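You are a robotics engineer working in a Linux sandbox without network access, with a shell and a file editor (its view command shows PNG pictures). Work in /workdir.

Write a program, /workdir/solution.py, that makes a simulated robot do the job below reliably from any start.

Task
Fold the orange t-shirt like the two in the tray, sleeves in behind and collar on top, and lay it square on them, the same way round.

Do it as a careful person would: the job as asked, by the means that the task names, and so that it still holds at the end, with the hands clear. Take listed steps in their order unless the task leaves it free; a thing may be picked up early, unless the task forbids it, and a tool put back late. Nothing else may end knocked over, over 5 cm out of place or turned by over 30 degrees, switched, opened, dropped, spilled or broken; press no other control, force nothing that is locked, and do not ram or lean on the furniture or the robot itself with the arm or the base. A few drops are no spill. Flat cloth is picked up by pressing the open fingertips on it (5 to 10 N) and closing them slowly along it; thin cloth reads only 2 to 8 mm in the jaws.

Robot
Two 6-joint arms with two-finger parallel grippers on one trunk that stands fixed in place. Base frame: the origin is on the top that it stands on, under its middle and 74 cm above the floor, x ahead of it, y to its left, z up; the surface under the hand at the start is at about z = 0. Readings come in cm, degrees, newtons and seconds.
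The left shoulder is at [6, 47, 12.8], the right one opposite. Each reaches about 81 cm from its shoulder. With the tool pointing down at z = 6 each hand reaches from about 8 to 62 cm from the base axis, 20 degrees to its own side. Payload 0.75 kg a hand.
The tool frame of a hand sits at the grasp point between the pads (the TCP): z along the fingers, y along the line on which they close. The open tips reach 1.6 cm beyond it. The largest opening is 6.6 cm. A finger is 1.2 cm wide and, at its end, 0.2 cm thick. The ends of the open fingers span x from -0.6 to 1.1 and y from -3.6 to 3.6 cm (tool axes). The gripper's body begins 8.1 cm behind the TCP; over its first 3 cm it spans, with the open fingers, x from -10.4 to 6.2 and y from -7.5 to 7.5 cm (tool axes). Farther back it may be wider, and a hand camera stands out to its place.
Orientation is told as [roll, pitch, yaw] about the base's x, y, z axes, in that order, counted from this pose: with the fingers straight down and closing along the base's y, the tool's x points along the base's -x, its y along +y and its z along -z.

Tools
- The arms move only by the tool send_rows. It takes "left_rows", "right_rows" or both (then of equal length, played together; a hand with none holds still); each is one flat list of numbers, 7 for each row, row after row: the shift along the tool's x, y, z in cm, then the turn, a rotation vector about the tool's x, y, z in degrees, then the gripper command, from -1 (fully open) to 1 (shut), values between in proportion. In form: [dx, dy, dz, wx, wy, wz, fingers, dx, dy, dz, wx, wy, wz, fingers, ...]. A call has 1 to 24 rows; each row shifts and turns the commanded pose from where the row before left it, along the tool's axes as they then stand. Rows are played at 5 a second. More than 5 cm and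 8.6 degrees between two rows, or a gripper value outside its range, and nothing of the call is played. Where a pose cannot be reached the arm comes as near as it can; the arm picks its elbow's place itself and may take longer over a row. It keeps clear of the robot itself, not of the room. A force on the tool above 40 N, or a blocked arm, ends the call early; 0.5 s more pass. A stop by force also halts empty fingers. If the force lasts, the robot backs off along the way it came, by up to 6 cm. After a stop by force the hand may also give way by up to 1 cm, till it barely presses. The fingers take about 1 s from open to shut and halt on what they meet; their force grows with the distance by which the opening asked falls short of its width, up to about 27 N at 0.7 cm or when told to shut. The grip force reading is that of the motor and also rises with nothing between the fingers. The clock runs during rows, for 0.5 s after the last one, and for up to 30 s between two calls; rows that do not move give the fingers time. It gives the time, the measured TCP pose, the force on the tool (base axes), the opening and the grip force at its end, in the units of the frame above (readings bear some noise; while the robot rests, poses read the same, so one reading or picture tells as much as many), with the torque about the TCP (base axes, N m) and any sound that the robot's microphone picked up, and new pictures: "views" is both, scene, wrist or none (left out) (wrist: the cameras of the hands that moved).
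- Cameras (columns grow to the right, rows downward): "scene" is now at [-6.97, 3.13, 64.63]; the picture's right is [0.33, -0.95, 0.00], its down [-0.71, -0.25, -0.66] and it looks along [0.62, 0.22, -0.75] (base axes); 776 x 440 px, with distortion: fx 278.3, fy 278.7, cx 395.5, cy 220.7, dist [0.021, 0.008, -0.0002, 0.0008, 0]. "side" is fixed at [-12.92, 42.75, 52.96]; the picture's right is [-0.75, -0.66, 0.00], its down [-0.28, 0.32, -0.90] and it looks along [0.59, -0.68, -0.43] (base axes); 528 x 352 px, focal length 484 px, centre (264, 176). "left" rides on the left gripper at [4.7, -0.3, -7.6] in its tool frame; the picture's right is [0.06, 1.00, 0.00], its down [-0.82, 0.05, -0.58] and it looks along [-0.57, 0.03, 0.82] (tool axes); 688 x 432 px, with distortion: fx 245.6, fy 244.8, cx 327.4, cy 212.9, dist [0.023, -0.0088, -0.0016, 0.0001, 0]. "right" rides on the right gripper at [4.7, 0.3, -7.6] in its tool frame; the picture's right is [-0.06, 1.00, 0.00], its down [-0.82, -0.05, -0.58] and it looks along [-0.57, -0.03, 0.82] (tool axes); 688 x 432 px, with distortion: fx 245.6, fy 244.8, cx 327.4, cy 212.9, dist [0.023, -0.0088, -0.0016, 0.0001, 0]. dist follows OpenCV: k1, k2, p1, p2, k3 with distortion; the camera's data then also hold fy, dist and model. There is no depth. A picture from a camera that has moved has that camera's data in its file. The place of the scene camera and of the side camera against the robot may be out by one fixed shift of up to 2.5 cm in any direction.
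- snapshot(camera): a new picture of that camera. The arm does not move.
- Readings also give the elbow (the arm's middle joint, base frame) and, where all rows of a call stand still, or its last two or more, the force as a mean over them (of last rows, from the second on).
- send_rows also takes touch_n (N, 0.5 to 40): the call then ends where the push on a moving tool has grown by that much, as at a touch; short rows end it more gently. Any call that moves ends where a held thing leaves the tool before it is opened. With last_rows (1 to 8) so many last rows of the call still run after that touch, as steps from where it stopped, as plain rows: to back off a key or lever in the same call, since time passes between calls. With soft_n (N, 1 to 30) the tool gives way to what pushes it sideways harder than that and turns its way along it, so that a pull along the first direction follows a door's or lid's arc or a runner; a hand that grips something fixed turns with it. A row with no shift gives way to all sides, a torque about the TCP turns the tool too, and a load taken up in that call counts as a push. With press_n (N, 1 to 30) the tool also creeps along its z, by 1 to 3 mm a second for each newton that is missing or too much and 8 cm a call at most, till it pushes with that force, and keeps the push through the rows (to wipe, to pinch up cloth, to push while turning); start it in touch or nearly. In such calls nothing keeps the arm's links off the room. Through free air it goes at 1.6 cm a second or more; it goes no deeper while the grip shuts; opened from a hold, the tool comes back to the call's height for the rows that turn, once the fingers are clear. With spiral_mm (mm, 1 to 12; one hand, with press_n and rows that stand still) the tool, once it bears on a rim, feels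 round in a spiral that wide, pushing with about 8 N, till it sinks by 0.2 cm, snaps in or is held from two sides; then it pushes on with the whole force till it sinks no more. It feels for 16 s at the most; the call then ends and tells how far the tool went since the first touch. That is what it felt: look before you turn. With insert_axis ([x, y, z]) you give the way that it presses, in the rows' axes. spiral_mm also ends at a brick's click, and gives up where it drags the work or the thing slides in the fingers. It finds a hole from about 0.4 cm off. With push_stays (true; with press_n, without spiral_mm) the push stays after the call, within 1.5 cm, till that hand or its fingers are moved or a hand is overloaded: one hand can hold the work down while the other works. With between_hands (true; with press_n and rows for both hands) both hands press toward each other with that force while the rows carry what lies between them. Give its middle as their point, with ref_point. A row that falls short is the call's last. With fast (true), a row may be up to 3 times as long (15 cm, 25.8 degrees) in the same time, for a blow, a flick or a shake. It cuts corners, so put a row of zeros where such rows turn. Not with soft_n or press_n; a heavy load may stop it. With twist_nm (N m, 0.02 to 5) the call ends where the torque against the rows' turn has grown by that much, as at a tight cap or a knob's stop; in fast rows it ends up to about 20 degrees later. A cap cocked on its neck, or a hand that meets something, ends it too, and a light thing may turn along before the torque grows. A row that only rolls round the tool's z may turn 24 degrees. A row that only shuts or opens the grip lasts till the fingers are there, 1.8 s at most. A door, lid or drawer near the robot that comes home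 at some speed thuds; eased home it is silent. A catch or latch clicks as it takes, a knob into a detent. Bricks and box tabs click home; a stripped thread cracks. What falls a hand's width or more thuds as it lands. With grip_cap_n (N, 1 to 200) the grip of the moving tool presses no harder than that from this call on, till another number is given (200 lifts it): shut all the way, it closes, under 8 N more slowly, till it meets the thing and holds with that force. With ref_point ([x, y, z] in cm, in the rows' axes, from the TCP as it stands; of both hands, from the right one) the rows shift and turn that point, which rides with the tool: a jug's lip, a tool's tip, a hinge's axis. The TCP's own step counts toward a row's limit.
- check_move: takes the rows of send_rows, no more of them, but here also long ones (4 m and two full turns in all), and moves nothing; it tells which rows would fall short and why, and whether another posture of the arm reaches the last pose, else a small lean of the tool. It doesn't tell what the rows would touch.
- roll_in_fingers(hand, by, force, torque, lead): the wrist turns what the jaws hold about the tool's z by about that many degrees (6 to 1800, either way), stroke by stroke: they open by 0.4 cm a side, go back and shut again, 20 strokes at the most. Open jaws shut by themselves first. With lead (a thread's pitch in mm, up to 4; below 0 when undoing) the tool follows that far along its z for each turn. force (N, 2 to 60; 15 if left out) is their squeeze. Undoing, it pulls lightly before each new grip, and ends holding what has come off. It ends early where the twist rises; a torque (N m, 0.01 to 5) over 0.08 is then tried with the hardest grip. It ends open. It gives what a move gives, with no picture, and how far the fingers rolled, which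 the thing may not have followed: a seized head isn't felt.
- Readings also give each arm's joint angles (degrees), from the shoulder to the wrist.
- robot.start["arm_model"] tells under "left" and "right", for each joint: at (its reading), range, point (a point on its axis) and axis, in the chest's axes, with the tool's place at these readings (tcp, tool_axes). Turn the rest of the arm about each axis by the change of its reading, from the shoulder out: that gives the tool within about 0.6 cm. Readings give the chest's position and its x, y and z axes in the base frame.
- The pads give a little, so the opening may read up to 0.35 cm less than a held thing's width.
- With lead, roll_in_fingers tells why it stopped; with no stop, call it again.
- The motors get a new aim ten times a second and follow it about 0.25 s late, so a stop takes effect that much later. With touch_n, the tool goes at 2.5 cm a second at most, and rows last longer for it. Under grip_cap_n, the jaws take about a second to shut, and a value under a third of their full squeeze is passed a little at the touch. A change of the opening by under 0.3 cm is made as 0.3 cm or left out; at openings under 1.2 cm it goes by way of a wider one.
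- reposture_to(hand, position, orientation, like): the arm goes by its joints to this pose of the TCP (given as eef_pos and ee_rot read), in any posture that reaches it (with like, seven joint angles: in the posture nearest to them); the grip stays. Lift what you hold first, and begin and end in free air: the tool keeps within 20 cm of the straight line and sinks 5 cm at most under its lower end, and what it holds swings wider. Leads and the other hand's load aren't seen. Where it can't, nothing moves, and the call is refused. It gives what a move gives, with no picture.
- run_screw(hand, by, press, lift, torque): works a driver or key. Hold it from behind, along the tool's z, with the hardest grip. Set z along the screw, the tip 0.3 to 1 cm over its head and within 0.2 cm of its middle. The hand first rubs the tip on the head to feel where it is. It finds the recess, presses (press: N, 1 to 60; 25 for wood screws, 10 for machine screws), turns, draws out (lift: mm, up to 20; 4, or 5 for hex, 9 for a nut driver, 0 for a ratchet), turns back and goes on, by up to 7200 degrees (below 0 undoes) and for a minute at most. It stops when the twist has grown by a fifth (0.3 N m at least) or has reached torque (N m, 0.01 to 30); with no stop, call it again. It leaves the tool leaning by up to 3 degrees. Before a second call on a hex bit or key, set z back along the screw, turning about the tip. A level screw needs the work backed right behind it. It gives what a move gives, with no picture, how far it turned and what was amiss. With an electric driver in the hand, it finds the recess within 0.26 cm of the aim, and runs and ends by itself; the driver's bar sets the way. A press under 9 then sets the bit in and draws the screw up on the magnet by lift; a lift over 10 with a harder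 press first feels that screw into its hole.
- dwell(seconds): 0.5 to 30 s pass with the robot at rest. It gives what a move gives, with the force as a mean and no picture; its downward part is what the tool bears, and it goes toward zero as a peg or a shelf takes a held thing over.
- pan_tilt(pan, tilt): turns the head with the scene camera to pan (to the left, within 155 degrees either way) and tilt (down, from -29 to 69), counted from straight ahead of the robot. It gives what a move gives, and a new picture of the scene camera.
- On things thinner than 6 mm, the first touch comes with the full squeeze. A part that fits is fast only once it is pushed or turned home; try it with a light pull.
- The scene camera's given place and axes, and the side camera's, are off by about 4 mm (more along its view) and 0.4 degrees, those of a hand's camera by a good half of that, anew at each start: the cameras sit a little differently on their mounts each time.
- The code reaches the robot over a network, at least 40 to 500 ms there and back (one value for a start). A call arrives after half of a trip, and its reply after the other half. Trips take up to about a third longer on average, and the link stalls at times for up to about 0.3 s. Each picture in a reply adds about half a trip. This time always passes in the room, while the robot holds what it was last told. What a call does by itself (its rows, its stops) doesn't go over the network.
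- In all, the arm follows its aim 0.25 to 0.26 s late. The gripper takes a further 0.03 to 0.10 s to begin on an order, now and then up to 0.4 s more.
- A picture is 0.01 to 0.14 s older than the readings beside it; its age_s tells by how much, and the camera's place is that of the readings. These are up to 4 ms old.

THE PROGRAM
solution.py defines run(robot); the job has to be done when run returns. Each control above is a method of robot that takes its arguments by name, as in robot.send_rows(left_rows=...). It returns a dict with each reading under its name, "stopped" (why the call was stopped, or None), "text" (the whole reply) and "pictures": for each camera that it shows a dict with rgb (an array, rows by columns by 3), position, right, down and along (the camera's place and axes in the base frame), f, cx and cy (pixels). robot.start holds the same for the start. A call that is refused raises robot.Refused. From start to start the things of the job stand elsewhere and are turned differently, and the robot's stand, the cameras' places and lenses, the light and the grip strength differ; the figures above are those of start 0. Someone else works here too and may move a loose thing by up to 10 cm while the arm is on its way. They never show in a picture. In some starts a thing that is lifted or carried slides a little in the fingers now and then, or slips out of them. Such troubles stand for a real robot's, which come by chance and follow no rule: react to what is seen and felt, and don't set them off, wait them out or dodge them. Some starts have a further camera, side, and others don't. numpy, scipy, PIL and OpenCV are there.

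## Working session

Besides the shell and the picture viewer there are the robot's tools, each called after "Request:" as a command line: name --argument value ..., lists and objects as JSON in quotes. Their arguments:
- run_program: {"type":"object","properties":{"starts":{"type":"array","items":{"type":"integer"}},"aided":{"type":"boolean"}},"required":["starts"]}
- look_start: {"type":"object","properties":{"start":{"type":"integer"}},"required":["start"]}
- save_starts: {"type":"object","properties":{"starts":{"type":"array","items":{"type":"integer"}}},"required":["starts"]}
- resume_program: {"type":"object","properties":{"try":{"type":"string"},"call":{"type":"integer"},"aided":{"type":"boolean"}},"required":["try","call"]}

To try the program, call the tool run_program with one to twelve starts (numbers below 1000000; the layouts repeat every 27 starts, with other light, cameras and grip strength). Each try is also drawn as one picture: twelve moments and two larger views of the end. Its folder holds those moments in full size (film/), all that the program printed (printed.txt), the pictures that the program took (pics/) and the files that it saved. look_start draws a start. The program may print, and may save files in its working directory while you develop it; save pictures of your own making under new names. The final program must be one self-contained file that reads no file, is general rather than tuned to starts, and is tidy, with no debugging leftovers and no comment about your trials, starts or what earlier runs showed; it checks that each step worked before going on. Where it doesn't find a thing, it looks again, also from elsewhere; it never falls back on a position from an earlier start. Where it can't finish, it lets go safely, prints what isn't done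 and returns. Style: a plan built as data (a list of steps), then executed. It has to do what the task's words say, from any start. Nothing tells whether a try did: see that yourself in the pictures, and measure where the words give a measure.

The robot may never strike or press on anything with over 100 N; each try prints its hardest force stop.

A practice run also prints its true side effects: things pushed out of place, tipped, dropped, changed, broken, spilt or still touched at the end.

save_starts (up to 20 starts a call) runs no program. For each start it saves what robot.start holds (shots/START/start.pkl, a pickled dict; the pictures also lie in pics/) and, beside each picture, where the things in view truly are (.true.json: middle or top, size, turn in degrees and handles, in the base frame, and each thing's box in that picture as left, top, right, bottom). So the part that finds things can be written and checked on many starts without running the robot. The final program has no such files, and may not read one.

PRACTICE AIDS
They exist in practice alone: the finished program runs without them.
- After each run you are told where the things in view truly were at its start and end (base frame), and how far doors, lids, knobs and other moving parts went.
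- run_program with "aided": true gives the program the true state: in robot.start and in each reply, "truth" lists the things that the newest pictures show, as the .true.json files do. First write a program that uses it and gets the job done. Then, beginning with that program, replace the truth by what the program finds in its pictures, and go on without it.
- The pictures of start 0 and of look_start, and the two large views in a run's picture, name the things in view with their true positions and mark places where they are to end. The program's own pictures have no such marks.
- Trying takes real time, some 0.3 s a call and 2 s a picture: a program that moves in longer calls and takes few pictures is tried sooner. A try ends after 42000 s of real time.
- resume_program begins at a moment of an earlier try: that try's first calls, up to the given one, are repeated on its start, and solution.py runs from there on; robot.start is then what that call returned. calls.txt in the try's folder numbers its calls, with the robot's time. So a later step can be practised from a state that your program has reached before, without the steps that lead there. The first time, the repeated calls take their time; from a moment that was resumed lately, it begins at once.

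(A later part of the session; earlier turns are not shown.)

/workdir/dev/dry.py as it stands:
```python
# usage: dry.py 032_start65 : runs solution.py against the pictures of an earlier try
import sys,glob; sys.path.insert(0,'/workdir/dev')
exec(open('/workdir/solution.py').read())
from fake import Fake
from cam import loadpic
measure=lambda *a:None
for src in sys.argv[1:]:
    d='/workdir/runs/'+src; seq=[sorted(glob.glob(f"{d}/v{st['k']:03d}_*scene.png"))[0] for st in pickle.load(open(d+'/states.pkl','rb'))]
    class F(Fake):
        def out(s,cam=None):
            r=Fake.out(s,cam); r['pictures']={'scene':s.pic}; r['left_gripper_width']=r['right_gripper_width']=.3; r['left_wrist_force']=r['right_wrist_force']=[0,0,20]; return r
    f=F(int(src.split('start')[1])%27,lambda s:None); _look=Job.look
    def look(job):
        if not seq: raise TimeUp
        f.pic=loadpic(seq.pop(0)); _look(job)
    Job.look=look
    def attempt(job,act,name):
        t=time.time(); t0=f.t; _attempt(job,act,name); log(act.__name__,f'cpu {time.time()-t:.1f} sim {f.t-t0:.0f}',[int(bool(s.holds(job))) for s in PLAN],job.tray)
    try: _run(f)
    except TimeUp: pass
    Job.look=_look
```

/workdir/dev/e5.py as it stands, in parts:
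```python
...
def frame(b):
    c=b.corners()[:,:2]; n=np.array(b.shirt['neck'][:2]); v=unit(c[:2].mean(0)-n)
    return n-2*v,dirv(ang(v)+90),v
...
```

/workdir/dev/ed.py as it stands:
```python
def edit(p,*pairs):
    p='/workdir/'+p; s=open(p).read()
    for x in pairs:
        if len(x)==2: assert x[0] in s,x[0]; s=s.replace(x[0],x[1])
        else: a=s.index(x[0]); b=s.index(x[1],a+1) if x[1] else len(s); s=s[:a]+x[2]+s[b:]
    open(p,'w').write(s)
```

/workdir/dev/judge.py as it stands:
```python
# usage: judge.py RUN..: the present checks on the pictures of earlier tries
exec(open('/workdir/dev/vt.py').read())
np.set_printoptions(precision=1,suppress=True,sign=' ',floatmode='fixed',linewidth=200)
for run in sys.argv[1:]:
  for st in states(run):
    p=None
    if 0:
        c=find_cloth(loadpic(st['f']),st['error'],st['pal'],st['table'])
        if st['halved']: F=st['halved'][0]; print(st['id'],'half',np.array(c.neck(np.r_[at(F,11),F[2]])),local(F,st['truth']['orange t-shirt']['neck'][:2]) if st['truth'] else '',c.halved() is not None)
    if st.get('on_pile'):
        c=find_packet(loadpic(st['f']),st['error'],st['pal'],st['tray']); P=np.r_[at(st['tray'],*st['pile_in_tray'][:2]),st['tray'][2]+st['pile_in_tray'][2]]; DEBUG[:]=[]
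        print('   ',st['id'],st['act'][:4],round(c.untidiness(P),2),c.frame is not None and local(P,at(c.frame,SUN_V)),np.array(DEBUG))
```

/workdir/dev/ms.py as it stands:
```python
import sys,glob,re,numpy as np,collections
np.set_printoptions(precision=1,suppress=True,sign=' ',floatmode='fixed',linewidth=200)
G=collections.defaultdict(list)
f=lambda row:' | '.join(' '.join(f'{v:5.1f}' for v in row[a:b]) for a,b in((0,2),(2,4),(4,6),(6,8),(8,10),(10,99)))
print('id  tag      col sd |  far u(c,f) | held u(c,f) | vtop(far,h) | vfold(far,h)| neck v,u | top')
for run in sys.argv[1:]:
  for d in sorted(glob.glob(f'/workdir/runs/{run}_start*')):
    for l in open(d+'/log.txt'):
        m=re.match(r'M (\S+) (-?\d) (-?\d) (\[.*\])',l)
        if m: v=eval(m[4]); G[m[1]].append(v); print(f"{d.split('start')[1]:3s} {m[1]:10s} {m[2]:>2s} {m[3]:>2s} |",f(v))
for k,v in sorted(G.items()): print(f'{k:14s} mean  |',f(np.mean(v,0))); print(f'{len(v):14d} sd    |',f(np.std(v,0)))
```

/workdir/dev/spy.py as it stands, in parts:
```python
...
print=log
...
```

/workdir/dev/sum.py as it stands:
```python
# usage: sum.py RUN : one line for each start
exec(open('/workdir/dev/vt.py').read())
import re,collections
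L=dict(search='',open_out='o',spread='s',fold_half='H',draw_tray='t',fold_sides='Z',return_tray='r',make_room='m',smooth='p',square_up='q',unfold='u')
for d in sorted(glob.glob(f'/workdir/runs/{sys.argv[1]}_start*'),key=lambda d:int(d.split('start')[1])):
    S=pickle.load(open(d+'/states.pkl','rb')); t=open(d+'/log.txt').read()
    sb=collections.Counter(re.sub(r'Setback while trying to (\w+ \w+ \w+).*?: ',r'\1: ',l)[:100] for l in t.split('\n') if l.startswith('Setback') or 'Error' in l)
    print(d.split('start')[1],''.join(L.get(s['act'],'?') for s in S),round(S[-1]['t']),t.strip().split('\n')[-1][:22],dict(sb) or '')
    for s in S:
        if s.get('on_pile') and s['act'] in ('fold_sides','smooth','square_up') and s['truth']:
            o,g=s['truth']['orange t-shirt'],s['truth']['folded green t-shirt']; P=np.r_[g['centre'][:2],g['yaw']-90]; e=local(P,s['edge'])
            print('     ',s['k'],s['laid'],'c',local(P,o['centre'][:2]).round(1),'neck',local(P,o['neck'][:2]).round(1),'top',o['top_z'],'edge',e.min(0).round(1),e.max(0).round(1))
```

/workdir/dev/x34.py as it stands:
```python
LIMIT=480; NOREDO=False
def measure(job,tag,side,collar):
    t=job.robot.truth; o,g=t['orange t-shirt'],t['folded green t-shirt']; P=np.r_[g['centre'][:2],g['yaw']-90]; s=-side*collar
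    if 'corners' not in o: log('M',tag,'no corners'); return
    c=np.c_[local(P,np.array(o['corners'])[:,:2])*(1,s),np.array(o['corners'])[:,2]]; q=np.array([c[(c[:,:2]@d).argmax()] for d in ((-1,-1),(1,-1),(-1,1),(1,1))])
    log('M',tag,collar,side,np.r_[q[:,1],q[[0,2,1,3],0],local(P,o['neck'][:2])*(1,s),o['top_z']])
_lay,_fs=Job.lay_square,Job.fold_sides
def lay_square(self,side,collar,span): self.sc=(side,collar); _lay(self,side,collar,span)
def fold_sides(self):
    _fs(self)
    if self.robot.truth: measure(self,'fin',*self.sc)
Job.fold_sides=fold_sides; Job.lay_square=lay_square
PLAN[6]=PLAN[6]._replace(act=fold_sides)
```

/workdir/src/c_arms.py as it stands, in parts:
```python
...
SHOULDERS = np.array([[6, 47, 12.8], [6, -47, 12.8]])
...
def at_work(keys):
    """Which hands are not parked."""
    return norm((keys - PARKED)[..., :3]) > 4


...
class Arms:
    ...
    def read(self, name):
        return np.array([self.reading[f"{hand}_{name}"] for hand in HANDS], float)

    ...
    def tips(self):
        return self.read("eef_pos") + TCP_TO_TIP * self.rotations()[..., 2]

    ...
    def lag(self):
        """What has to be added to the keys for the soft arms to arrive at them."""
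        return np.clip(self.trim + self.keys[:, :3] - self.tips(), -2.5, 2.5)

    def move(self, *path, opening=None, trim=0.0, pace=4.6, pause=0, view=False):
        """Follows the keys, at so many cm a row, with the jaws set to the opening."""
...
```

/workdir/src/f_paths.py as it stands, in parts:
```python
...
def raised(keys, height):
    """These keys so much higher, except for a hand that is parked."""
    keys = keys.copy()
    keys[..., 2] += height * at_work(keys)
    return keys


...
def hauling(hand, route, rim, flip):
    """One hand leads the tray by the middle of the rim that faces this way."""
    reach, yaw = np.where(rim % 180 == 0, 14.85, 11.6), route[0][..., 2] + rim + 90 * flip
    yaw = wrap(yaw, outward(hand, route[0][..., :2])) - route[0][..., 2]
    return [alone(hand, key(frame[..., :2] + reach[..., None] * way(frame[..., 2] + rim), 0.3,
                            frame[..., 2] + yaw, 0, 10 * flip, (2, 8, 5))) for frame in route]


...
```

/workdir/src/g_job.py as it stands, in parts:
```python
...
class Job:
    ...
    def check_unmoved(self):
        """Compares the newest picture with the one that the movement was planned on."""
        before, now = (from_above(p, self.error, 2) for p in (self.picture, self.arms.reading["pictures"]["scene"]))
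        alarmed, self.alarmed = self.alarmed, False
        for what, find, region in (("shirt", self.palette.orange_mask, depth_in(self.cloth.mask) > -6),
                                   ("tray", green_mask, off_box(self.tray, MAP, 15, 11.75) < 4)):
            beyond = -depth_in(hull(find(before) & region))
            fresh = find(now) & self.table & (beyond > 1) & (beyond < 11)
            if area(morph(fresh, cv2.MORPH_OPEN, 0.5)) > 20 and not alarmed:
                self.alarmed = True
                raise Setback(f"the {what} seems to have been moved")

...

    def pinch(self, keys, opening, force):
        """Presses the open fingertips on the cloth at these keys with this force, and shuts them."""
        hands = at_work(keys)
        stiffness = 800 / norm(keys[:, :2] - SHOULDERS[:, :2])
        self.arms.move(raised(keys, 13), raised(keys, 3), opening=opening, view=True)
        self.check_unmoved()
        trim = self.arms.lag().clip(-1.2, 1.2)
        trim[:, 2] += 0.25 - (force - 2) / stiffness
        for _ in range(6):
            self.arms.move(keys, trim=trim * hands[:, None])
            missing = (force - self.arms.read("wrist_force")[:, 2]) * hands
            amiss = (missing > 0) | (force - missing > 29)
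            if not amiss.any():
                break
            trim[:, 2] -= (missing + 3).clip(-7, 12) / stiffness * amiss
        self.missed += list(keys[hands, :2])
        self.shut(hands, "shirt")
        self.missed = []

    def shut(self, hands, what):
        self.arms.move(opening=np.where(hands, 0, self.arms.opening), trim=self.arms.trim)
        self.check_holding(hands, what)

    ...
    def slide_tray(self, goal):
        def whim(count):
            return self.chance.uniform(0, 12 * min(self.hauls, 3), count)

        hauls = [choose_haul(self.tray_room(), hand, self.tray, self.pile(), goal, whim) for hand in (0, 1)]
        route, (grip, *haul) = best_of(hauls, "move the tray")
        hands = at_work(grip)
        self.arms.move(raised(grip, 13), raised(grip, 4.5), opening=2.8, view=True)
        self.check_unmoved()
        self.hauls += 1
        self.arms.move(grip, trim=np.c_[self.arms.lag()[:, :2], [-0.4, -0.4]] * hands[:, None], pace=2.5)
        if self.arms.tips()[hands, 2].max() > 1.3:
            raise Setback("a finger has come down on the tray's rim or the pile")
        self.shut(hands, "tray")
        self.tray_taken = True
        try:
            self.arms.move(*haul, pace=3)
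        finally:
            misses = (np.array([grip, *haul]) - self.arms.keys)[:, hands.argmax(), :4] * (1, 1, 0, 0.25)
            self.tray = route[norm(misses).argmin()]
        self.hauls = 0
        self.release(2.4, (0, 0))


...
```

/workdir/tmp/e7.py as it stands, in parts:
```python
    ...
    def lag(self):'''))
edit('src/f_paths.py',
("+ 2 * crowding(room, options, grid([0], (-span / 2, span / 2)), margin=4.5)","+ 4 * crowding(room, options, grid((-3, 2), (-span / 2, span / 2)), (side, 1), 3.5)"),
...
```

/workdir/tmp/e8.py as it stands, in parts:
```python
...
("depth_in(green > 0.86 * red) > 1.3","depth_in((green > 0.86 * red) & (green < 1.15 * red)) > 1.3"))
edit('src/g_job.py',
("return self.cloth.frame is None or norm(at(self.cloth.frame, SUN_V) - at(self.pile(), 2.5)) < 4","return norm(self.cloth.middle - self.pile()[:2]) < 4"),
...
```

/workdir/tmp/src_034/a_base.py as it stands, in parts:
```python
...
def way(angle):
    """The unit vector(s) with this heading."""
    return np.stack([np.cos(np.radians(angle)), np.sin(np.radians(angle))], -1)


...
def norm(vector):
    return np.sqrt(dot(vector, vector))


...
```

```bash
cd /workdir && cat > tmp/e10.py <<'EOF'
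import sys; sys.path.insert(0,'/workdir/dev')
from ed import edit
edit('src/g_job.py',
("    def pinch(self, keys, opening, force):","    def shut(",'''    def hover(self, keys, height, opening):
        self.arms.move(raised(keys, 13), raised(keys, height), opening=opening, view=True)
        self.check_unmoved()

    def press(self, keys, force):
        """Lowers the open fingertips to these keys, and on until they bear with this force."""
        hands = at_work(keys)
        stiffness = 800 / norm(keys[:, :2] - SHOULDERS[:, :2])
        trim = self.arms.lag().clip(-1.2, 1.2)
        trim[:, 2] += stiffness / 65 - (force - 2) / stiffness
        for _ in range(7):
            self.arms.move(keys, trim=trim * hands[:, None], pace=3.5)
            missing = (force - self.arms.read("wrist_force")[:, 2]) * hands
            amiss = (missing > 0) | (missing < -15)
            if not amiss.any():
                return
            trim[:, 2] -= (missing + 3).clip(-7, 12) / stiffness * amiss

    def pinch(self, keys, opening, force):
        hands = at_work(keys)
        self.hover(keys, 3, opening)
        self.missed += list(keys[hands, :2])
        self.press(keys, force)
        self.shut(hands, "shirt")
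        self.missed = []

'''),
("""        self.arms.move(raised(grip, 13), raised(grip, 4.5)""","        if self.arms.tips()[hands, 2]",'''        self.hover(grip, 4.5, 2.8)
        self.hauls += 1
        self.press(grip, 8)
'''),
("self.arms.move(*haul, pace=3)","self.arms.move(*haul, trim=(0, 0, -0.1), pace=3)"))
edit('src/g_job.py',("self.arms.move(*haul, trim=(0, 0, -0.1), pace=3)","self.arms.move(*haul, pace=3)"))
edit('src/f_paths.py',("way(frame[..., 2] + rim), 0.3,","way(frame[..., 2] + rim), 0.2,"))
EOF
python3 tmp/e10.py; sed -i 's/LIMIT=480/LIMIT=430/' dev/x34.py; dev/build.sh dev/x34.py && python3 dev/dry.py 034_start85 038_start105 2>&1 | tail -24 | cut -c1-150; grep -h "slide_tray" runs/03[48]*/log.txt | grep -B1 "slide_tray.shut" | grep -v "shut\|--" | sed 's/.*|. [^,]*,[^,]*,//' | awk '{print $1,$2}' | tr '\n' ';'
```

```text
spread cpu 1.5 sim 19 [1, 1, 1, 0, 0, 0, 0, 0] [33.7, 36.7, 8.8]
spread cpu 1.4 sim 19 [1, 1, 0, 1, 0, 0, 0, 0] [33.7, 36.7, 8.8]
fold_half cpu 2.2 sim 18 [1, 1, 0, 0, 1, 0, 0, 0] [33.7, 36.7, 8.8]
draw_tray cpu 1.6 sim 18 [1, 1, 0, 0, 1, 0, 0, 0] [34.0, 37.5, 17.2]
draw_tray cpu 1.5 sim 18 [1, 0, 0, 0, 1, 1, 0, 0] [31.5, 21.9, 60.7]
Setback while trying to fold the sleeves in behind and lay the shirt on the pile: the shirt doesn't show on the pile
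fold_sides cpu 1.7 sim 25 [1, 0, 0, 0, 0, 0, 1, 0] [31.5, 22.1, 60.8]
return_tray cpu 1.9 sim 13 [1, 1, 0, 0, 0, 0, 1, 1] [34.3, 35.6, 11.4]
The shirt lies folded on the pile, and the tray is in its place.
search cpu 0.5 sim 3 [1, 1, 0, 0, 0, 0, 0, 0] [37.6, 41.3, 14.3]
open_out cpu 1.4 sim 19 [1, 1, 1, 0, 0, 0, 0, 0] [37.8, 41.3, 14.3]
spread cpu 1.3 sim 19 [1, 1, 1, 0, 0, 0, 0, 0] [37.8, 41.3, 14.3]
spread cpu 1.3 sim 19 [1, 1, 0, 0, 0, 0, 0, 0] [37.8, 41.3, 14.3]
open_out cpu 1.3 sim 22 [1, 1, 1, 0, 0, 0, 0, 0] [37.8, 41.3, 14.4]
spread cpu 1.2 sim 24 [1, 1, 1, 1, 0, 0, 0, 0] [37.8, 41.3, 14.3]
fold_half cpu 2.1 sim 18 [1, 1, 0, 0, 1, 0, 0, 0] [37.8, 41.3, 14.4]
draw_tray cpu 1.4 sim 18 [1, 0, 0, 0, 1, 1, 0, 0] [31.9, 22.0, 59.5]
Setback while trying to fold the sleeves in behind and lay the shirt on the pile: the shirt doesn't show on the pile
fold_sides cpu 1.6 sim 25 [1, 0, 0, 0, 0, 0, 0, 0] [31.7, 22.1, 59.7]
make_room cpu 1.9 sim 12 [1, 1, 0, 0, 0, 0, 0, 0] [39.0, 40.0, 14.4]
Setback while trying to open the shirt out until its hem shows: the shirt seems to have been moved
open_out cpu 1.3 sim 6 [1, 1, 0, 0, 0, 0, 0, 0] [39.0, 40.0, 14.4]
open_out cpu 1.8 sim 19 [1, 1, 0, 0, 0, 0, 0, 0] [39.0, 40.0, 14.4]
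Setback while trying to open the shirt out until its hem shows: the shirt seems to have been moved
0.7 F3;0.7 F4;0.7 F3;0.7 F4;0.5 F3;0.6 F3;0.6 F3;0.5 F3;0.3 F4;0.4 F3;0.5 F3;0.3 F5;0.3 F9;0.5 F3;0.4 F2;0.3 F3;0.4 F9;0.8 F3;0.7 F4;0.4 F3;0.6 F3;0.3 F4;0.2 F17;0.4 F4;0.5 F3;0.5 F3;0.6 F4;0.7 F4;0.7 F3;0.1 F7;0.6 F3;0.7 F3;0.4 F6;0.8 F3;0.4 F8;0.5 F15;0.4 F25;0.4 F37;0.9 F4;1.2 F4;0.3 F22;1.3 F2;0.4 F12;0.6 F4;0.6 F2;0.6 F4;0.3 F9;0.6 F2;0.5 F4;0.6 F3;
```

```bash
cd /workdir && cat > tmp/e11.py <<'EOF'
import sys; sys.path.insert(0,'/workdir/dev')
from ed import edit
edit('src/f_paths.py',("way(frame[..., 2] + rim), 0.2,","way(frame[..., 2] + rim), 0.3,"))
edit('src/g_job.py',("fresh = find(now) & self.table","fresh = find(now) & ~find(before) & self.table"))
EOF
python3 tmp/e11.py; dev/build.sh dev/x34.py && cp -r src tmp/src_039; python3 -c "print([(s,s%27) for s in (93,22,108,110,112,113,115,127,131,132,134,138)])"
```

```text
[(93, 12), (22, 22), (108, 0), (110, 2), (112, 4), (113, 5), (115, 7), (127, 19), (131, 23), (132, 24), (134, 26), (138, 3)]
```

Request:
run_program --starts '[93,22,108,110,112,113,115,127,131,132,134,138]' --aided true

```text
start 93: the program ran to its end; ended at 440 s after 147 calls; force stops 2, the hardest at 41 N; side effects: none; picture: runs/042_start93/film.png
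truly, at the start (base frame, cm): orange t-shirt middle [37.8, -5.2, 3.4], its own corners (two of the hem, then the upper outer ends) [[41.3, -1.5, 0.1], [38.7, -7.7, 0.1], [37.2, -14.6, 0.1], [36.9, 2.7, 0.1]], the middle of its top edge [37.9, -8.5, 6.2], 18% lying open; folded green t-shirt middle [30.9, 37.5, 3.5], turned 89.0 degrees; folded blue t-shirt middle [29.9, 37.6, 1.4], turned 87.0 degrees; ironing tray middle [31.6, 37.0, 0.7], turned 88.0 degrees
truly, at the end (base frame, cm): orange t-shirt middle [21.5, -7.0, 0.9], its own corners (two of the hem, then the upper outer ends) [[46.6, -1.0, 0.2], [24.3, 5.9, 0.8], [4.4, -3.2, 0.1], [26.6, -22.0, 0.8]], the middle of its top edge [7.5, -21.6, 0.5], 73% lying open; folded green t-shirt middle [30.9, 37.5, 3.5], turned 89.0 degrees; folded blue t-shirt middle [29.9, 37.6, 1.4], turned 87.0 degrees; ironing tray middle [31.6, 37.0, 0.7], turned 88.0 degrees

start 22: the program ran to its end; ended at 162 s after 64 calls; force stops 0; side effects: none; picture: runs/042_start22/film.png
truly, at the start (base frame, cm): orange t-shirt middle [30.0, -5.0, 3.4], its own corners (two of the hem, then the upper outer ends) [[33.8, -1.7, 0.1], [30.7, -7.6, 0.1], [28.5, -14.3, 0.1], [29.9, 2.9, 0.1]], the middle of its top edge [29.7, -8.3, 6.2], 18% lying open; folded green t-shirt middle [37.9, 32.7, 3.5], turned 100.0 degrees; folded blue t-shirt middle [36.8, 31.7, 1.4], turned 97.0 degrees; ironing tray middle [38.7, 32.4, 0.7], turned 99.0 degrees
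truly, at the end (base frame, cm): orange t-shirt middle [38.1, 33.1, 5.7], its own corners (two of the hem, then the upper outer ends) [[30.3, 30.7, 5.1], [28.9, 35.9, 4.8], [35.7, 30.5, 4.7], [34.3, 35.7, 5.4]], the middle of its top edge [26.4, 31.4, 4.4], 31% lying open; folded green t-shirt middle [38.1, 32.9, 3.5], turned 99.0 degrees; folded blue t-shirt middle [37.0, 31.7, 1.4], turned 97.0 degrees; ironing tray middle [38.7, 32.5, 0.7], turned 98.0 degrees

start 108: the program ran to its end; ended at 161 s after 62 calls; force stops 0; side effects: none; picture: runs/042_start108/film.png
truly, at the start (base frame, cm): orange t-shirt middle [31.6, -2.0, 3.4], its own corners (two of the hem, then the upper outer ends) [[34.9, 1.8, 0.1], [32.6, -4.4, 0.1], [31.4, -11.4, 0.1], [30.4, 5.8, 0.1]], the middle of its top edge [31.8, -5.3, 6.2], 18% lying open; folded green t-shirt middle [35.6, 38.9, 3.5], turned 86.0 degrees; folded blue t-shirt middle [34.6, 38.9, 1.4], turned 84.0 degrees; ironing tray middle [36.3, 38.4, 0.7], turned 85.0 degrees
truly, at the end (base frame, cm): orange t-shirt middle [36.0, 37.7, 5.8], its own corners (two of the hem, then the upper outer ends) [[26.3, 34.2, 4.7], [28.9, 38.4, 4.7], [36.4, 35.0, 5.3], [32.2, 41.0, 5.5]], the middle of its top edge [25.2, 38.7, 5.1], 27% lying open; folded green t-shirt middle [35.6, 37.9, 3.5], turned 89.0 degrees; folded blue t-shirt middle [34.5, 37.6, 1.4], turned 87.0 degrees; ironing tray middle [36.2, 37.4, 0.7], turned 88.0 degrees

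start 110: the program ran to its end; ended at 193 s after 76 calls; force stops 0; side effects: none; picture: runs/042_start110/film.png
truly, at the start (base frame, cm): orange t-shirt middle [35.4, -10.6, 3.4], its own corners (two of the hem, then the upper outer ends) [[38.4, -6.6, 0.1], [36.5, -13.0, 0.1], [35.9, -20.0, 0.1], [33.5, -2.9, 0.1]], the middle of its top edge [35.8, -13.9, 6.2], 18% lying open; folded green t-shirt middle [35.9, 30.4, 3.5], turned 90.0 degrees; folded blue t-shirt middle [34.9, 30.5, 1.4], turned 88.0 degrees; ironing tray middle [36.6, 29.9, 0.7], turned 89.0 degrees
truly, at the end (base frame, cm): orange t-shirt middle [36.5, 28.6, 5.8], its own corners (two of the hem, then the upper outer ends) [[28.2, 22.5, 5.3], [29.8, 27.7, 5.0], [35.6, 25.4, 5.4], [31.4, 30.6, 5.7]], the middle of its top edge [25.1, 27.7, 4.7], 29% lying open; folded green t-shirt middle [35.6, 29.1, 3.5], turned 97.0 degrees; folded blue t-shirt middle [34.7, 28.7, 1.4], turned 94.0 degrees; ironing tray middle [36.3, 28.6, 0.7], turned 95.0 degrees

start 112: the program ran to its end; ended at 158 s after 66 calls; force stops 0; side effects: none; picture: runs/042_start112/film.png
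truly, at the start (base frame, cm): orange t-shirt middle [32.2, 1.9, 3.4], its own corners (two of the hem, then the upper outer ends) [[34.0, 6.6, 0.1], [33.9, -0.1, 0.1], [35.1, -7.1, 0.1], [28.4, 8.9, 0.1]], the middle of its top edge [33.4, -1.2, 6.2], 18% lying open; folded green t-shirt middle [33.0, 36.9, 3.5], turned 100.0 degrees; folded blue t-shirt middle [31.9, 35.8, 1.4], turned 98.0 degrees; ironing tray middle [33.7, 36.6, 0.7], turned 99.0 degrees
truly, at the end (base frame, cm): orange t-shirt middle [33.4, 36.9, 5.7], its own corners (two of the hem, then the upper outer ends) [[23.7, 30.5, 4.7], [24.4, 36.0, 4.7], [33.9, 36.4, 4.7], [30.9, 39.2, 5.7]], the middle of its top edge [22.8, 35.3, 5.4], 28% lying open; folded green t-shirt middle [33.7, 36.7, 3.5], turned 101.0 degrees; folded blue t-shirt middle [32.7, 35.5, 1.4], turned 98.0 degrees; ironing tray middle [34.4, 36.3, 0.7], turned 100.0 degrees

start 113: the program ran to its end; ended at 192 s after 72 calls; force stops 0; side effects: none; picture: runs/042_start113/film.png
truly, at the start (base frame, cm): orange t-shirt middle [38.2, 10.7, 3.4], its own corners (two of the hem, then the upper outer ends) [[40.7, 15.0, 0.1], [39.6, 8.5, 0.1], [39.7, 1.4, 0.1], [35.5, 18.1, 0.1]], the middle of its top edge [38.9, 7.4, 6.2], 18% lying open; folded green t-shirt middle [39.9, 44.3, 3.5], turned 90.0 degrees; folded blue t-shirt middle [38.9, 44.3, 1.4], turned 87.0 degrees; ironing tray middle [40.6, 43.8, 0.7], turned 89.0 degrees
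truly, at the end (base frame, cm): orange t-shirt middle [41.6, 44.5, 5.6], its own corners (two of the hem, then the upper outer ends) [[32.2, 42.0, 4.7], [34.4, 45.0, 4.7], [40.2, 41.9, 4.7], [38.9, 48.8, 5.5]], the middle of its top edge [30.0, 44.6, 4.7], 29% lying open; folded green t-shirt middle [40.0, 44.3, 3.5], turned 89.0 degrees; folded blue t-shirt middle [38.9, 44.5, 1.4], turned 86.0 degrees; ironing tray middle [40.5, 43.9, 0.7], turned 87.0 degrees

start 115: the program ran to its end; ended at 192 s after 72 calls; force stops 0; side effects: none; picture: runs/042_start115/film.png
truly, at the start (base frame, cm): orange t-shirt middle [31.3, 2.3, 3.4], its own corners (two of the hem, then the upper outer ends) [[33.1, 7.0, 0.1], [33.0, 0.4, 0.1], [34.3, -6.6, 0.1], [27.5, 9.3, 0.1]], the middle of its top edge [32.6, -0.8, 6.2], 18% lying open; folded green t-shirt middle [36.1, 44.7, 3.5], turned 100.0 degrees; folded blue t-shirt middle [35.0, 43.5, 1.4], turned 97.0 degrees; ironing tray middle [36.8, 44.4, 0.7], turned 98.0 degrees
truly, at the end (base frame, cm): orange t-shirt middle [36.1, 43.6, 5.7], its own corners (two of the hem, then the upper outer ends) [[29.6, 38.5, 4.7], [26.9, 43.4, 4.7], [35.3, 41.2, 4.7], [34.3, 42.4, 5.7]], the middle of its top edge [25.3, 41.6, 5.3], 29% lying open; folded green t-shirt middle [36.1, 43.3, 3.5], turned 102.0 degrees; folded blue t-shirt middle [35.1, 42.1, 1.4], turned 100.0 degrees; ironing tray middle [36.8, 43.0, 0.7], turned 101.0 degrees

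start 127: the program ran to its end; ended at 159 s after 62 calls; force stops 0; side effects: none; picture: runs/042_start127/film.png
truly, at the start (base frame, cm): orange t-shirt middle [32.4, -3.8, 3.4], its own corners (two of the hem, then the upper outer ends) [[33.3, 1.2, 0.1], [34.5, -5.4, 0.1], [37.0, -12.0, 0.1], [27.3, 2.3, 0.1]], the middle of its top edge [34.2, -6.6, 6.2], 18% lying open; folded green t-shirt middle [37.4, 36.4, 3.5], turned 89.0 degrees; folded blue t-shirt middle [36.3, 36.7, 1.4], turned 86.0 degrees; ironing tray middle [38.0, 35.9, 0.7], turned 88.0 degrees
truly, at the end (base frame, cm): orange t-shirt middle [38.4, 35.2, 5.7], its own corners (two of the hem, then the upper outer ends) [[29.9, 31.5, 5.5], [31.2, 34.9, 4.8], [36.2, 32.3, 5.1], [34.8, 37.5, 5.8]], the middle of its top edge [27.3, 34.0, 4.8], 29% lying open; folded green t-shirt middle [37.8, 35.3, 3.5], turned 94.0 degrees; folded blue t-shirt middle [36.8, 35.0, 1.4], turned 92.0 degrees; ironing tray middle [38.4, 34.8, 0.7], turned 93.0 degrees

start 131: the program ran to its end; ended at 199 s after 72 calls; force stops 0; side effects: none; picture: runs/042_start131/film.png
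truly, at the start (base frame, cm): orange t-shirt middle [23.1, -1.7, 3.4], its own corners (two of the hem, then the upper outer ends) [[25.4, 2.9, 0.1], [24.6, -3.8, 0.1], [25.1, -10.9, 0.1], [20.0, 5.7, 0.1]], the middle of its top edge [24.0, -4.8, 6.2], 18% lying open; folded green t-shirt middle [32.7, 32.8, 3.5], turned 74.0 degrees; folded blue t-shirt middle [31.7, 33.1, 1.4], turned 71.0 degrees; ironing tray middle [33.2, 32.2, 0.7], turned 72.0 degrees
truly, at the end (base frame, cm): orange t-shirt middle [32.8, 32.2, 5.7], its own corners (two of the hem, then the upper outer ends) [[21.4, 32.5, 4.7], [26.3, 34.3, 4.7], [33.4, 29.0, 4.6], [30.4, 37.9, 5.5]], the middle of its top edge [21.5, 35.0, 5.5], 27% lying open; folded green t-shirt middle [32.4, 32.0, 3.5], turned 78.0 degrees; folded blue t-shirt middle [31.4, 32.4, 1.4], turned 75.0 degrees; ironing tray middle [32.9, 31.4, 0.7], turned 77.0 degrees

start 132: the program ran to its end; ended at 436 s after 173 calls; force stops 0; side effects: none; picture: runs/042_start132/film.png
truly, at the start (base frame, cm): orange t-shirt middle [35.6, 0.0, 3.4], its own corners (two of the hem, then the upper outer ends) [[36.3, 4.9, 0.1], [37.7, -1.6, 0.1], [40.6, -8.0, 0.1], [30.3, 5.8, 0.1]], the middle of its top edge [37.6, -2.7, 6.2], 18% lying open; folded green t-shirt middle [36.5, 41.2, 3.5], turned 106.0 degrees; folded blue t-shirt middle [35.5, 39.9, 1.4], turned 103.0 degrees; ironing tray middle [37.3, 41.0, 0.7], turned 104.0 degrees
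truly, at the end (base frame, cm): orange t-shirt middle [36.8, 41.0, 5.7], its own corners (two of the hem, then the upper outer ends) [[31.6, 41.2, 4.7], [27.1, 40.9, 5.6], [35.8, 36.5, 6.0], [36.5, 44.2, 5.0]], the middle of its top edge [25.5, 38.7, 4.6], 28% lying open; folded green t-shirt middle [36.7, 41.1, 3.5], turned 106.0 degrees; folded blue t-shirt middle [35.8, 39.8, 1.4], turned 104.0 degrees; ironing tray middle [37.2, 40.8, 0.7], turned 105.0 degrees

start 134: the program ran to its end; ended at 442 s after 174 calls; force stops 2, the hardest at 67 N; side effects: wash tray was pushed out of place; picture: runs/042_start134/film.png
truly, at the start (base frame, cm): orange t-shirt middle [15.1, 15.2, 3.4], its own corners (two of the hem, then the upper outer ends) [[11.4, 11.8, 0.1], [14.5, 17.7, 0.1], [16.5, 24.5, 0.1], [15.4, 7.2, 0.1]], the middle of its top edge [15.4, 18.5, 6.2], 18% lying open; folded green t-shirt middle [8.0, -23.8, 3.5], turned -92.0 degrees; folded blue t-shirt middle [9.0, -23.4, 1.4], turned -94.0 degrees; ironing tray middle [7.3, -23.3, 0.7], turned -93.0 degrees
truly, at the end (base frame, cm): orange t-shirt middle [27.8, 0.7, 0.7], its own corners (two of the hem, then the upper outer ends) [[38.9, 19.1, 0.2], [51.1, -4.5, 0.9], [26.3, -10.4, 0.1], [10.3, 18.3, 1.5]], the middle of its top edge [12.6, -7.7, 1.8], 80% lying open; folded green t-shirt middle [33.4, -29.8, 3.5], turned -91.0 degrees; folded blue t-shirt middle [34.4, -29.3, 1.4], turned -94.0 degrees; ironing tray middle [32.6, -29.1, 0.7], turned -91.0 degrees

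start 138: the program ran to its end; ended at 452 s after 148 calls; force stops 1, the hardest at 54 N; side effects: wash tray was pushed out of place; picture: runs/042_start138/film.png
truly, at the start (base frame, cm): orange t-shirt middle [7.7, -22.7, 3.4], its own corners (two of the hem, then the upper outer ends) [[11.5, -19.4, 0.1], [8.3, -25.2, 0.1], [6.1, -32.0, 0.1], [7.5, -14.8, 0.1]], the middle of its top edge [7.4, -26.0, 6.2], 18% lying open
truly, at the end (base frame, cm): orange t-shirt middle [14.9, -15.2, 0.9], its own corners (two of the hem, then the upper outer ends) [[33.0, -17.2, 0.2], [8.2, -25.3, 0.2], [2.1, -23.2, 0.1], [30.5, -9.0, 0.1]], the middle of its top edge [20.6, -25.2, 0.2], 50% lying open; folded green t-shirt middle [2.9, 18.6, 3.5], turned 68.0 degrees; folded blue t-shirt middle [3.3, 18.0, 1.4], turned 60.0 degrees
```

```bash
cd /workdir; python3 dev/sum.py 042 | cut -c1-420 && python3 dev/ms.py 042; python3 dev/judge.py 042 | grep fold; python3 dev/packets.py 042
```

```text
22 ooHtZr 161 The shirt lies folded  
      56 True c [0.1 0.3] neck [-11.7   0.6] top 7.6 edge [-13.1  -9.8] [12. 11.]
93 oooooooossooooossososso 440 TIME UP {'open the shirt: a hand has no hold on the shirt': 4, 'open the shirt: the tray seems to have been moved': 4, 'spread the shirt: the tray seems to have been moved': 1, 'spread the shirt: the shirt seems to have been moved': 1, 'spread the shirt: stopped in row 9 (right hand): the force on the tool passed its limit at 41 N (the': 1, 'spread the shirt: stopped in row 21 (right ha
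108 osHtZr 161 The shirt lies folded  
      54 True c [ 0.4 -0.1] neck [-10.3   0.8] top 8.4 edge [-11.8 -10. ] [11. 10.]
110 osHtZr 193 The shirt lies folded  
      68 True c [ 0.9 -0.5] neck [-10.5  -0. ] top 7.8 edge [-12.1 -11.4] [12.5 10.3]
112 osHtZr 158 The shirt lies folded  
      58 True c [-0.2  0.3] neck [-10.9   0.7] top 7.6 edge [-12.4 -10. ] [10.9 10.4]
113 ossHtZr 192 The shirt lies folded  
      64 True c [1.7 0.2] neck [-10.    0.1] top 8.4 edge [-11.3 -10.2] [12.4 10.9]
115 ossHtZr 192 The shirt lies folded  
      64 True c [0.1 0.3] neck [-11.    0.8] top 7.7 edge [-12.1 -10.1] [10.8 10.7]
127 osHtZr 159 The shirt lies folded  
      55 True c [ 0.6 -0.1] neck [-10.5  -0.5] top 8.3 edge [-12.3 -11.2] [12.6 10.1]
131 osHtZr 199 The shirt lies folded  
      64 True c [0.3 0.3] neck [-11.3   0.7] top 7.9 edge [-12.8  -9.8] [11.1 10.7]
132 osHtZmoossossHtZr 436 The shirt lies folded  
      51 False c [ 1.3 -0.2] neck [-10.    0.8] top 8.3 edge [-11.3 -11.1] [14.3 10.2]
      166 True c [ 0.  -0.1] neck [-11.5   0.9] top 7.7 edge [-13.4 -11.1] [10.2 10.3]
134 ooooosooosHtZmmoooso 442 TIME UP {'open the shirt: stopped in row 1 (left hand): the force on the tool passed its limit at 67 N (the re': 1, 'open the shirt: stopped in row 1 (left hand): the force on the tool passed its limit at 50 N (the re': 1, 'open the shirt: a hand has no hold on the shirt': 3, 'draw the tray: a hand fell short of its place': 1, 'have the middle: a hand fell short of its place': 1}
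      116 False c [1.3 0. ] neck [-8.6  1. ] top 8.6 edge [-11.3 -10.6] [12.  11.6]
138 mosooosooossosooH 452 TIME UP {'spread the shirt: stopped in row 22 (right hand): the held thing left the tool; the commanded pose i': 1, 'open the shirt: a hand fell short of its place': 3, 'spread the shirt: stopped in row 10 (left hand): the force on the tool passed its limit at 54 N (the': 1}
id  tag      col sd |  far u(c,f) | held u(c,f) | vtop(far,h) | vfold(far,h)| neck v,u | top
108 fin        -1 -1 |  -9.7  -7.9 |   9.7   8.9 |  -9.3  -9.5 |   9.1   9.2 | -10.3  -0.8 |   8.4
110 fin        -1 -1 |  -8.6  -7.5 |  10.2   8.7 | -10.5  -8.7 |  12.0  10.9 | -10.5   0.0 |   7.8
112 fin        -1 -1 |  -9.4  -7.5 |   8.6   8.1 | -10.8 -10.6 |  10.4   9.6 | -10.9  -0.7 |   7.6
113 fin         1  1 |  -8.9  -9.4 |   9.9   9.0 |  -8.7  -8.9 |  10.9  11.5 | -10.0  -0.1 |   8.4
115 fin        -1 -1 | -10.3  -8.0 |   9.6   8.9 | -10.2  -9.5 |  10.0  10.0 | -11.0  -0.8 |   7.7
127 fin        -1 -1 |  -9.1  -7.2 |  10.0   8.7 | -10.3  -9.1 |  11.0  10.6 | -10.5   0.5 |   8.3
131 fin         1  1 |  -9.1  -8.2 |   8.7   9.3 |  -8.7 -10.6 |  10.8   8.3 | -11.3  -0.7 |   7.9
132 fin        -1 -1 |  -9.4  -6.7 |   7.9   8.6 |  -9.0 -10.0 |  12.1  10.3 | -10.0  -0.8 |   8.3
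132 fin        -1  1 |  -7.1 -11.1 |   9.4   8.8 | -11.6 -10.9 |   8.1  10.1 | -11.5   0.9 |   7.7
134 fin         1 -1 |  -8.8  -9.6 |   9.6   8.7 |  -9.6  -8.4 |  11.3  11.1 |  -8.6   1.0 |   8.6
22  fin        -1 -1 | -10.2  -7.7 |   9.0   9.0 | -10.8 -11.1 |  11.0   9.9 | -11.7  -0.6 |   7.6
fin            mean  |  -9.1  -8.3 |   9.3   8.8 | -10.0  -9.8 |  10.6  10.1 | -10.6  -0.2 |   8.0
            11 sd    |   0.8   1.2 |   0.7   0.3 |   0.9   0.9 |   1.1   0.9 |   0.8   0.7 |   0.4
    22:56 fold 0.6 [ 2.7 -0.6] [ 0.6  0.4  0.4  1.1  0.5  0.6  0.3  0.2  0.3  0.1  0.3]
    108:54 fold 0.6 [ 3.3 -0.7] [-0.0  0.1 -0.8  0.2  0.6  0.3  0.3  0.3  0.4  0.3  0.2]
    110:68 fold 0.77 [ 3.1 -0.6] [ 0.5  1.4  0.2  0.4  0.6  0.8  0.7  0.3  0.6  0.1  0.4]
    112:58 fold 0.65 [ 2.5 -0.0] [ 0.6  0.1 -1.2  1.0  0.7  0.3  0.2  0.2  0.3  0.3  0.3]
    113:64 fold 0.52 [ 1.3  1.0] [ 0.9  0.4  0.2  0.0  0.3  0.5  0.2  0.2  0.2  0.1  0.2]
    115:64 fold 0.58 [ 3.0 -0.2] [ 0.6  0.1 -1.3  0.5  0.6  0.3  0.3  0.4  0.5  0.3  0.3]
    127:55 fold 0.62 [ 3.0 -1.2] [ 0.3  1.2  0.3  0.4  0.5  0.6  0.5  0.3  0.5  0.0  0.4]
    131:64 fold 0.83 [ 1.5  0.1] [ 0.9  0.1 -0.8  2.1  0.8  0.5  0.5  0.6  0.6  0.8  0.3]
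    132:51 fold 1.18 [ 4.3 -1.2] [ 0.5  0.9  2.1  0.1  0.8  0.9  1.1  0.8  1.2  0.3  0.5]
    132:166 fold 0.75 [ 1.8  0.4] [ 0.8  0.4 -1.6  1.8  0.8  0.5  0.4  0.5  0.4  0.6  0.3]
    134:116 fold 1.02 [ 2.2  0.2] [ 1.9  0.7 -0.3  0.0  0.7  1.0  0.8  0.6  0.5  0.7  0.6]
23
```

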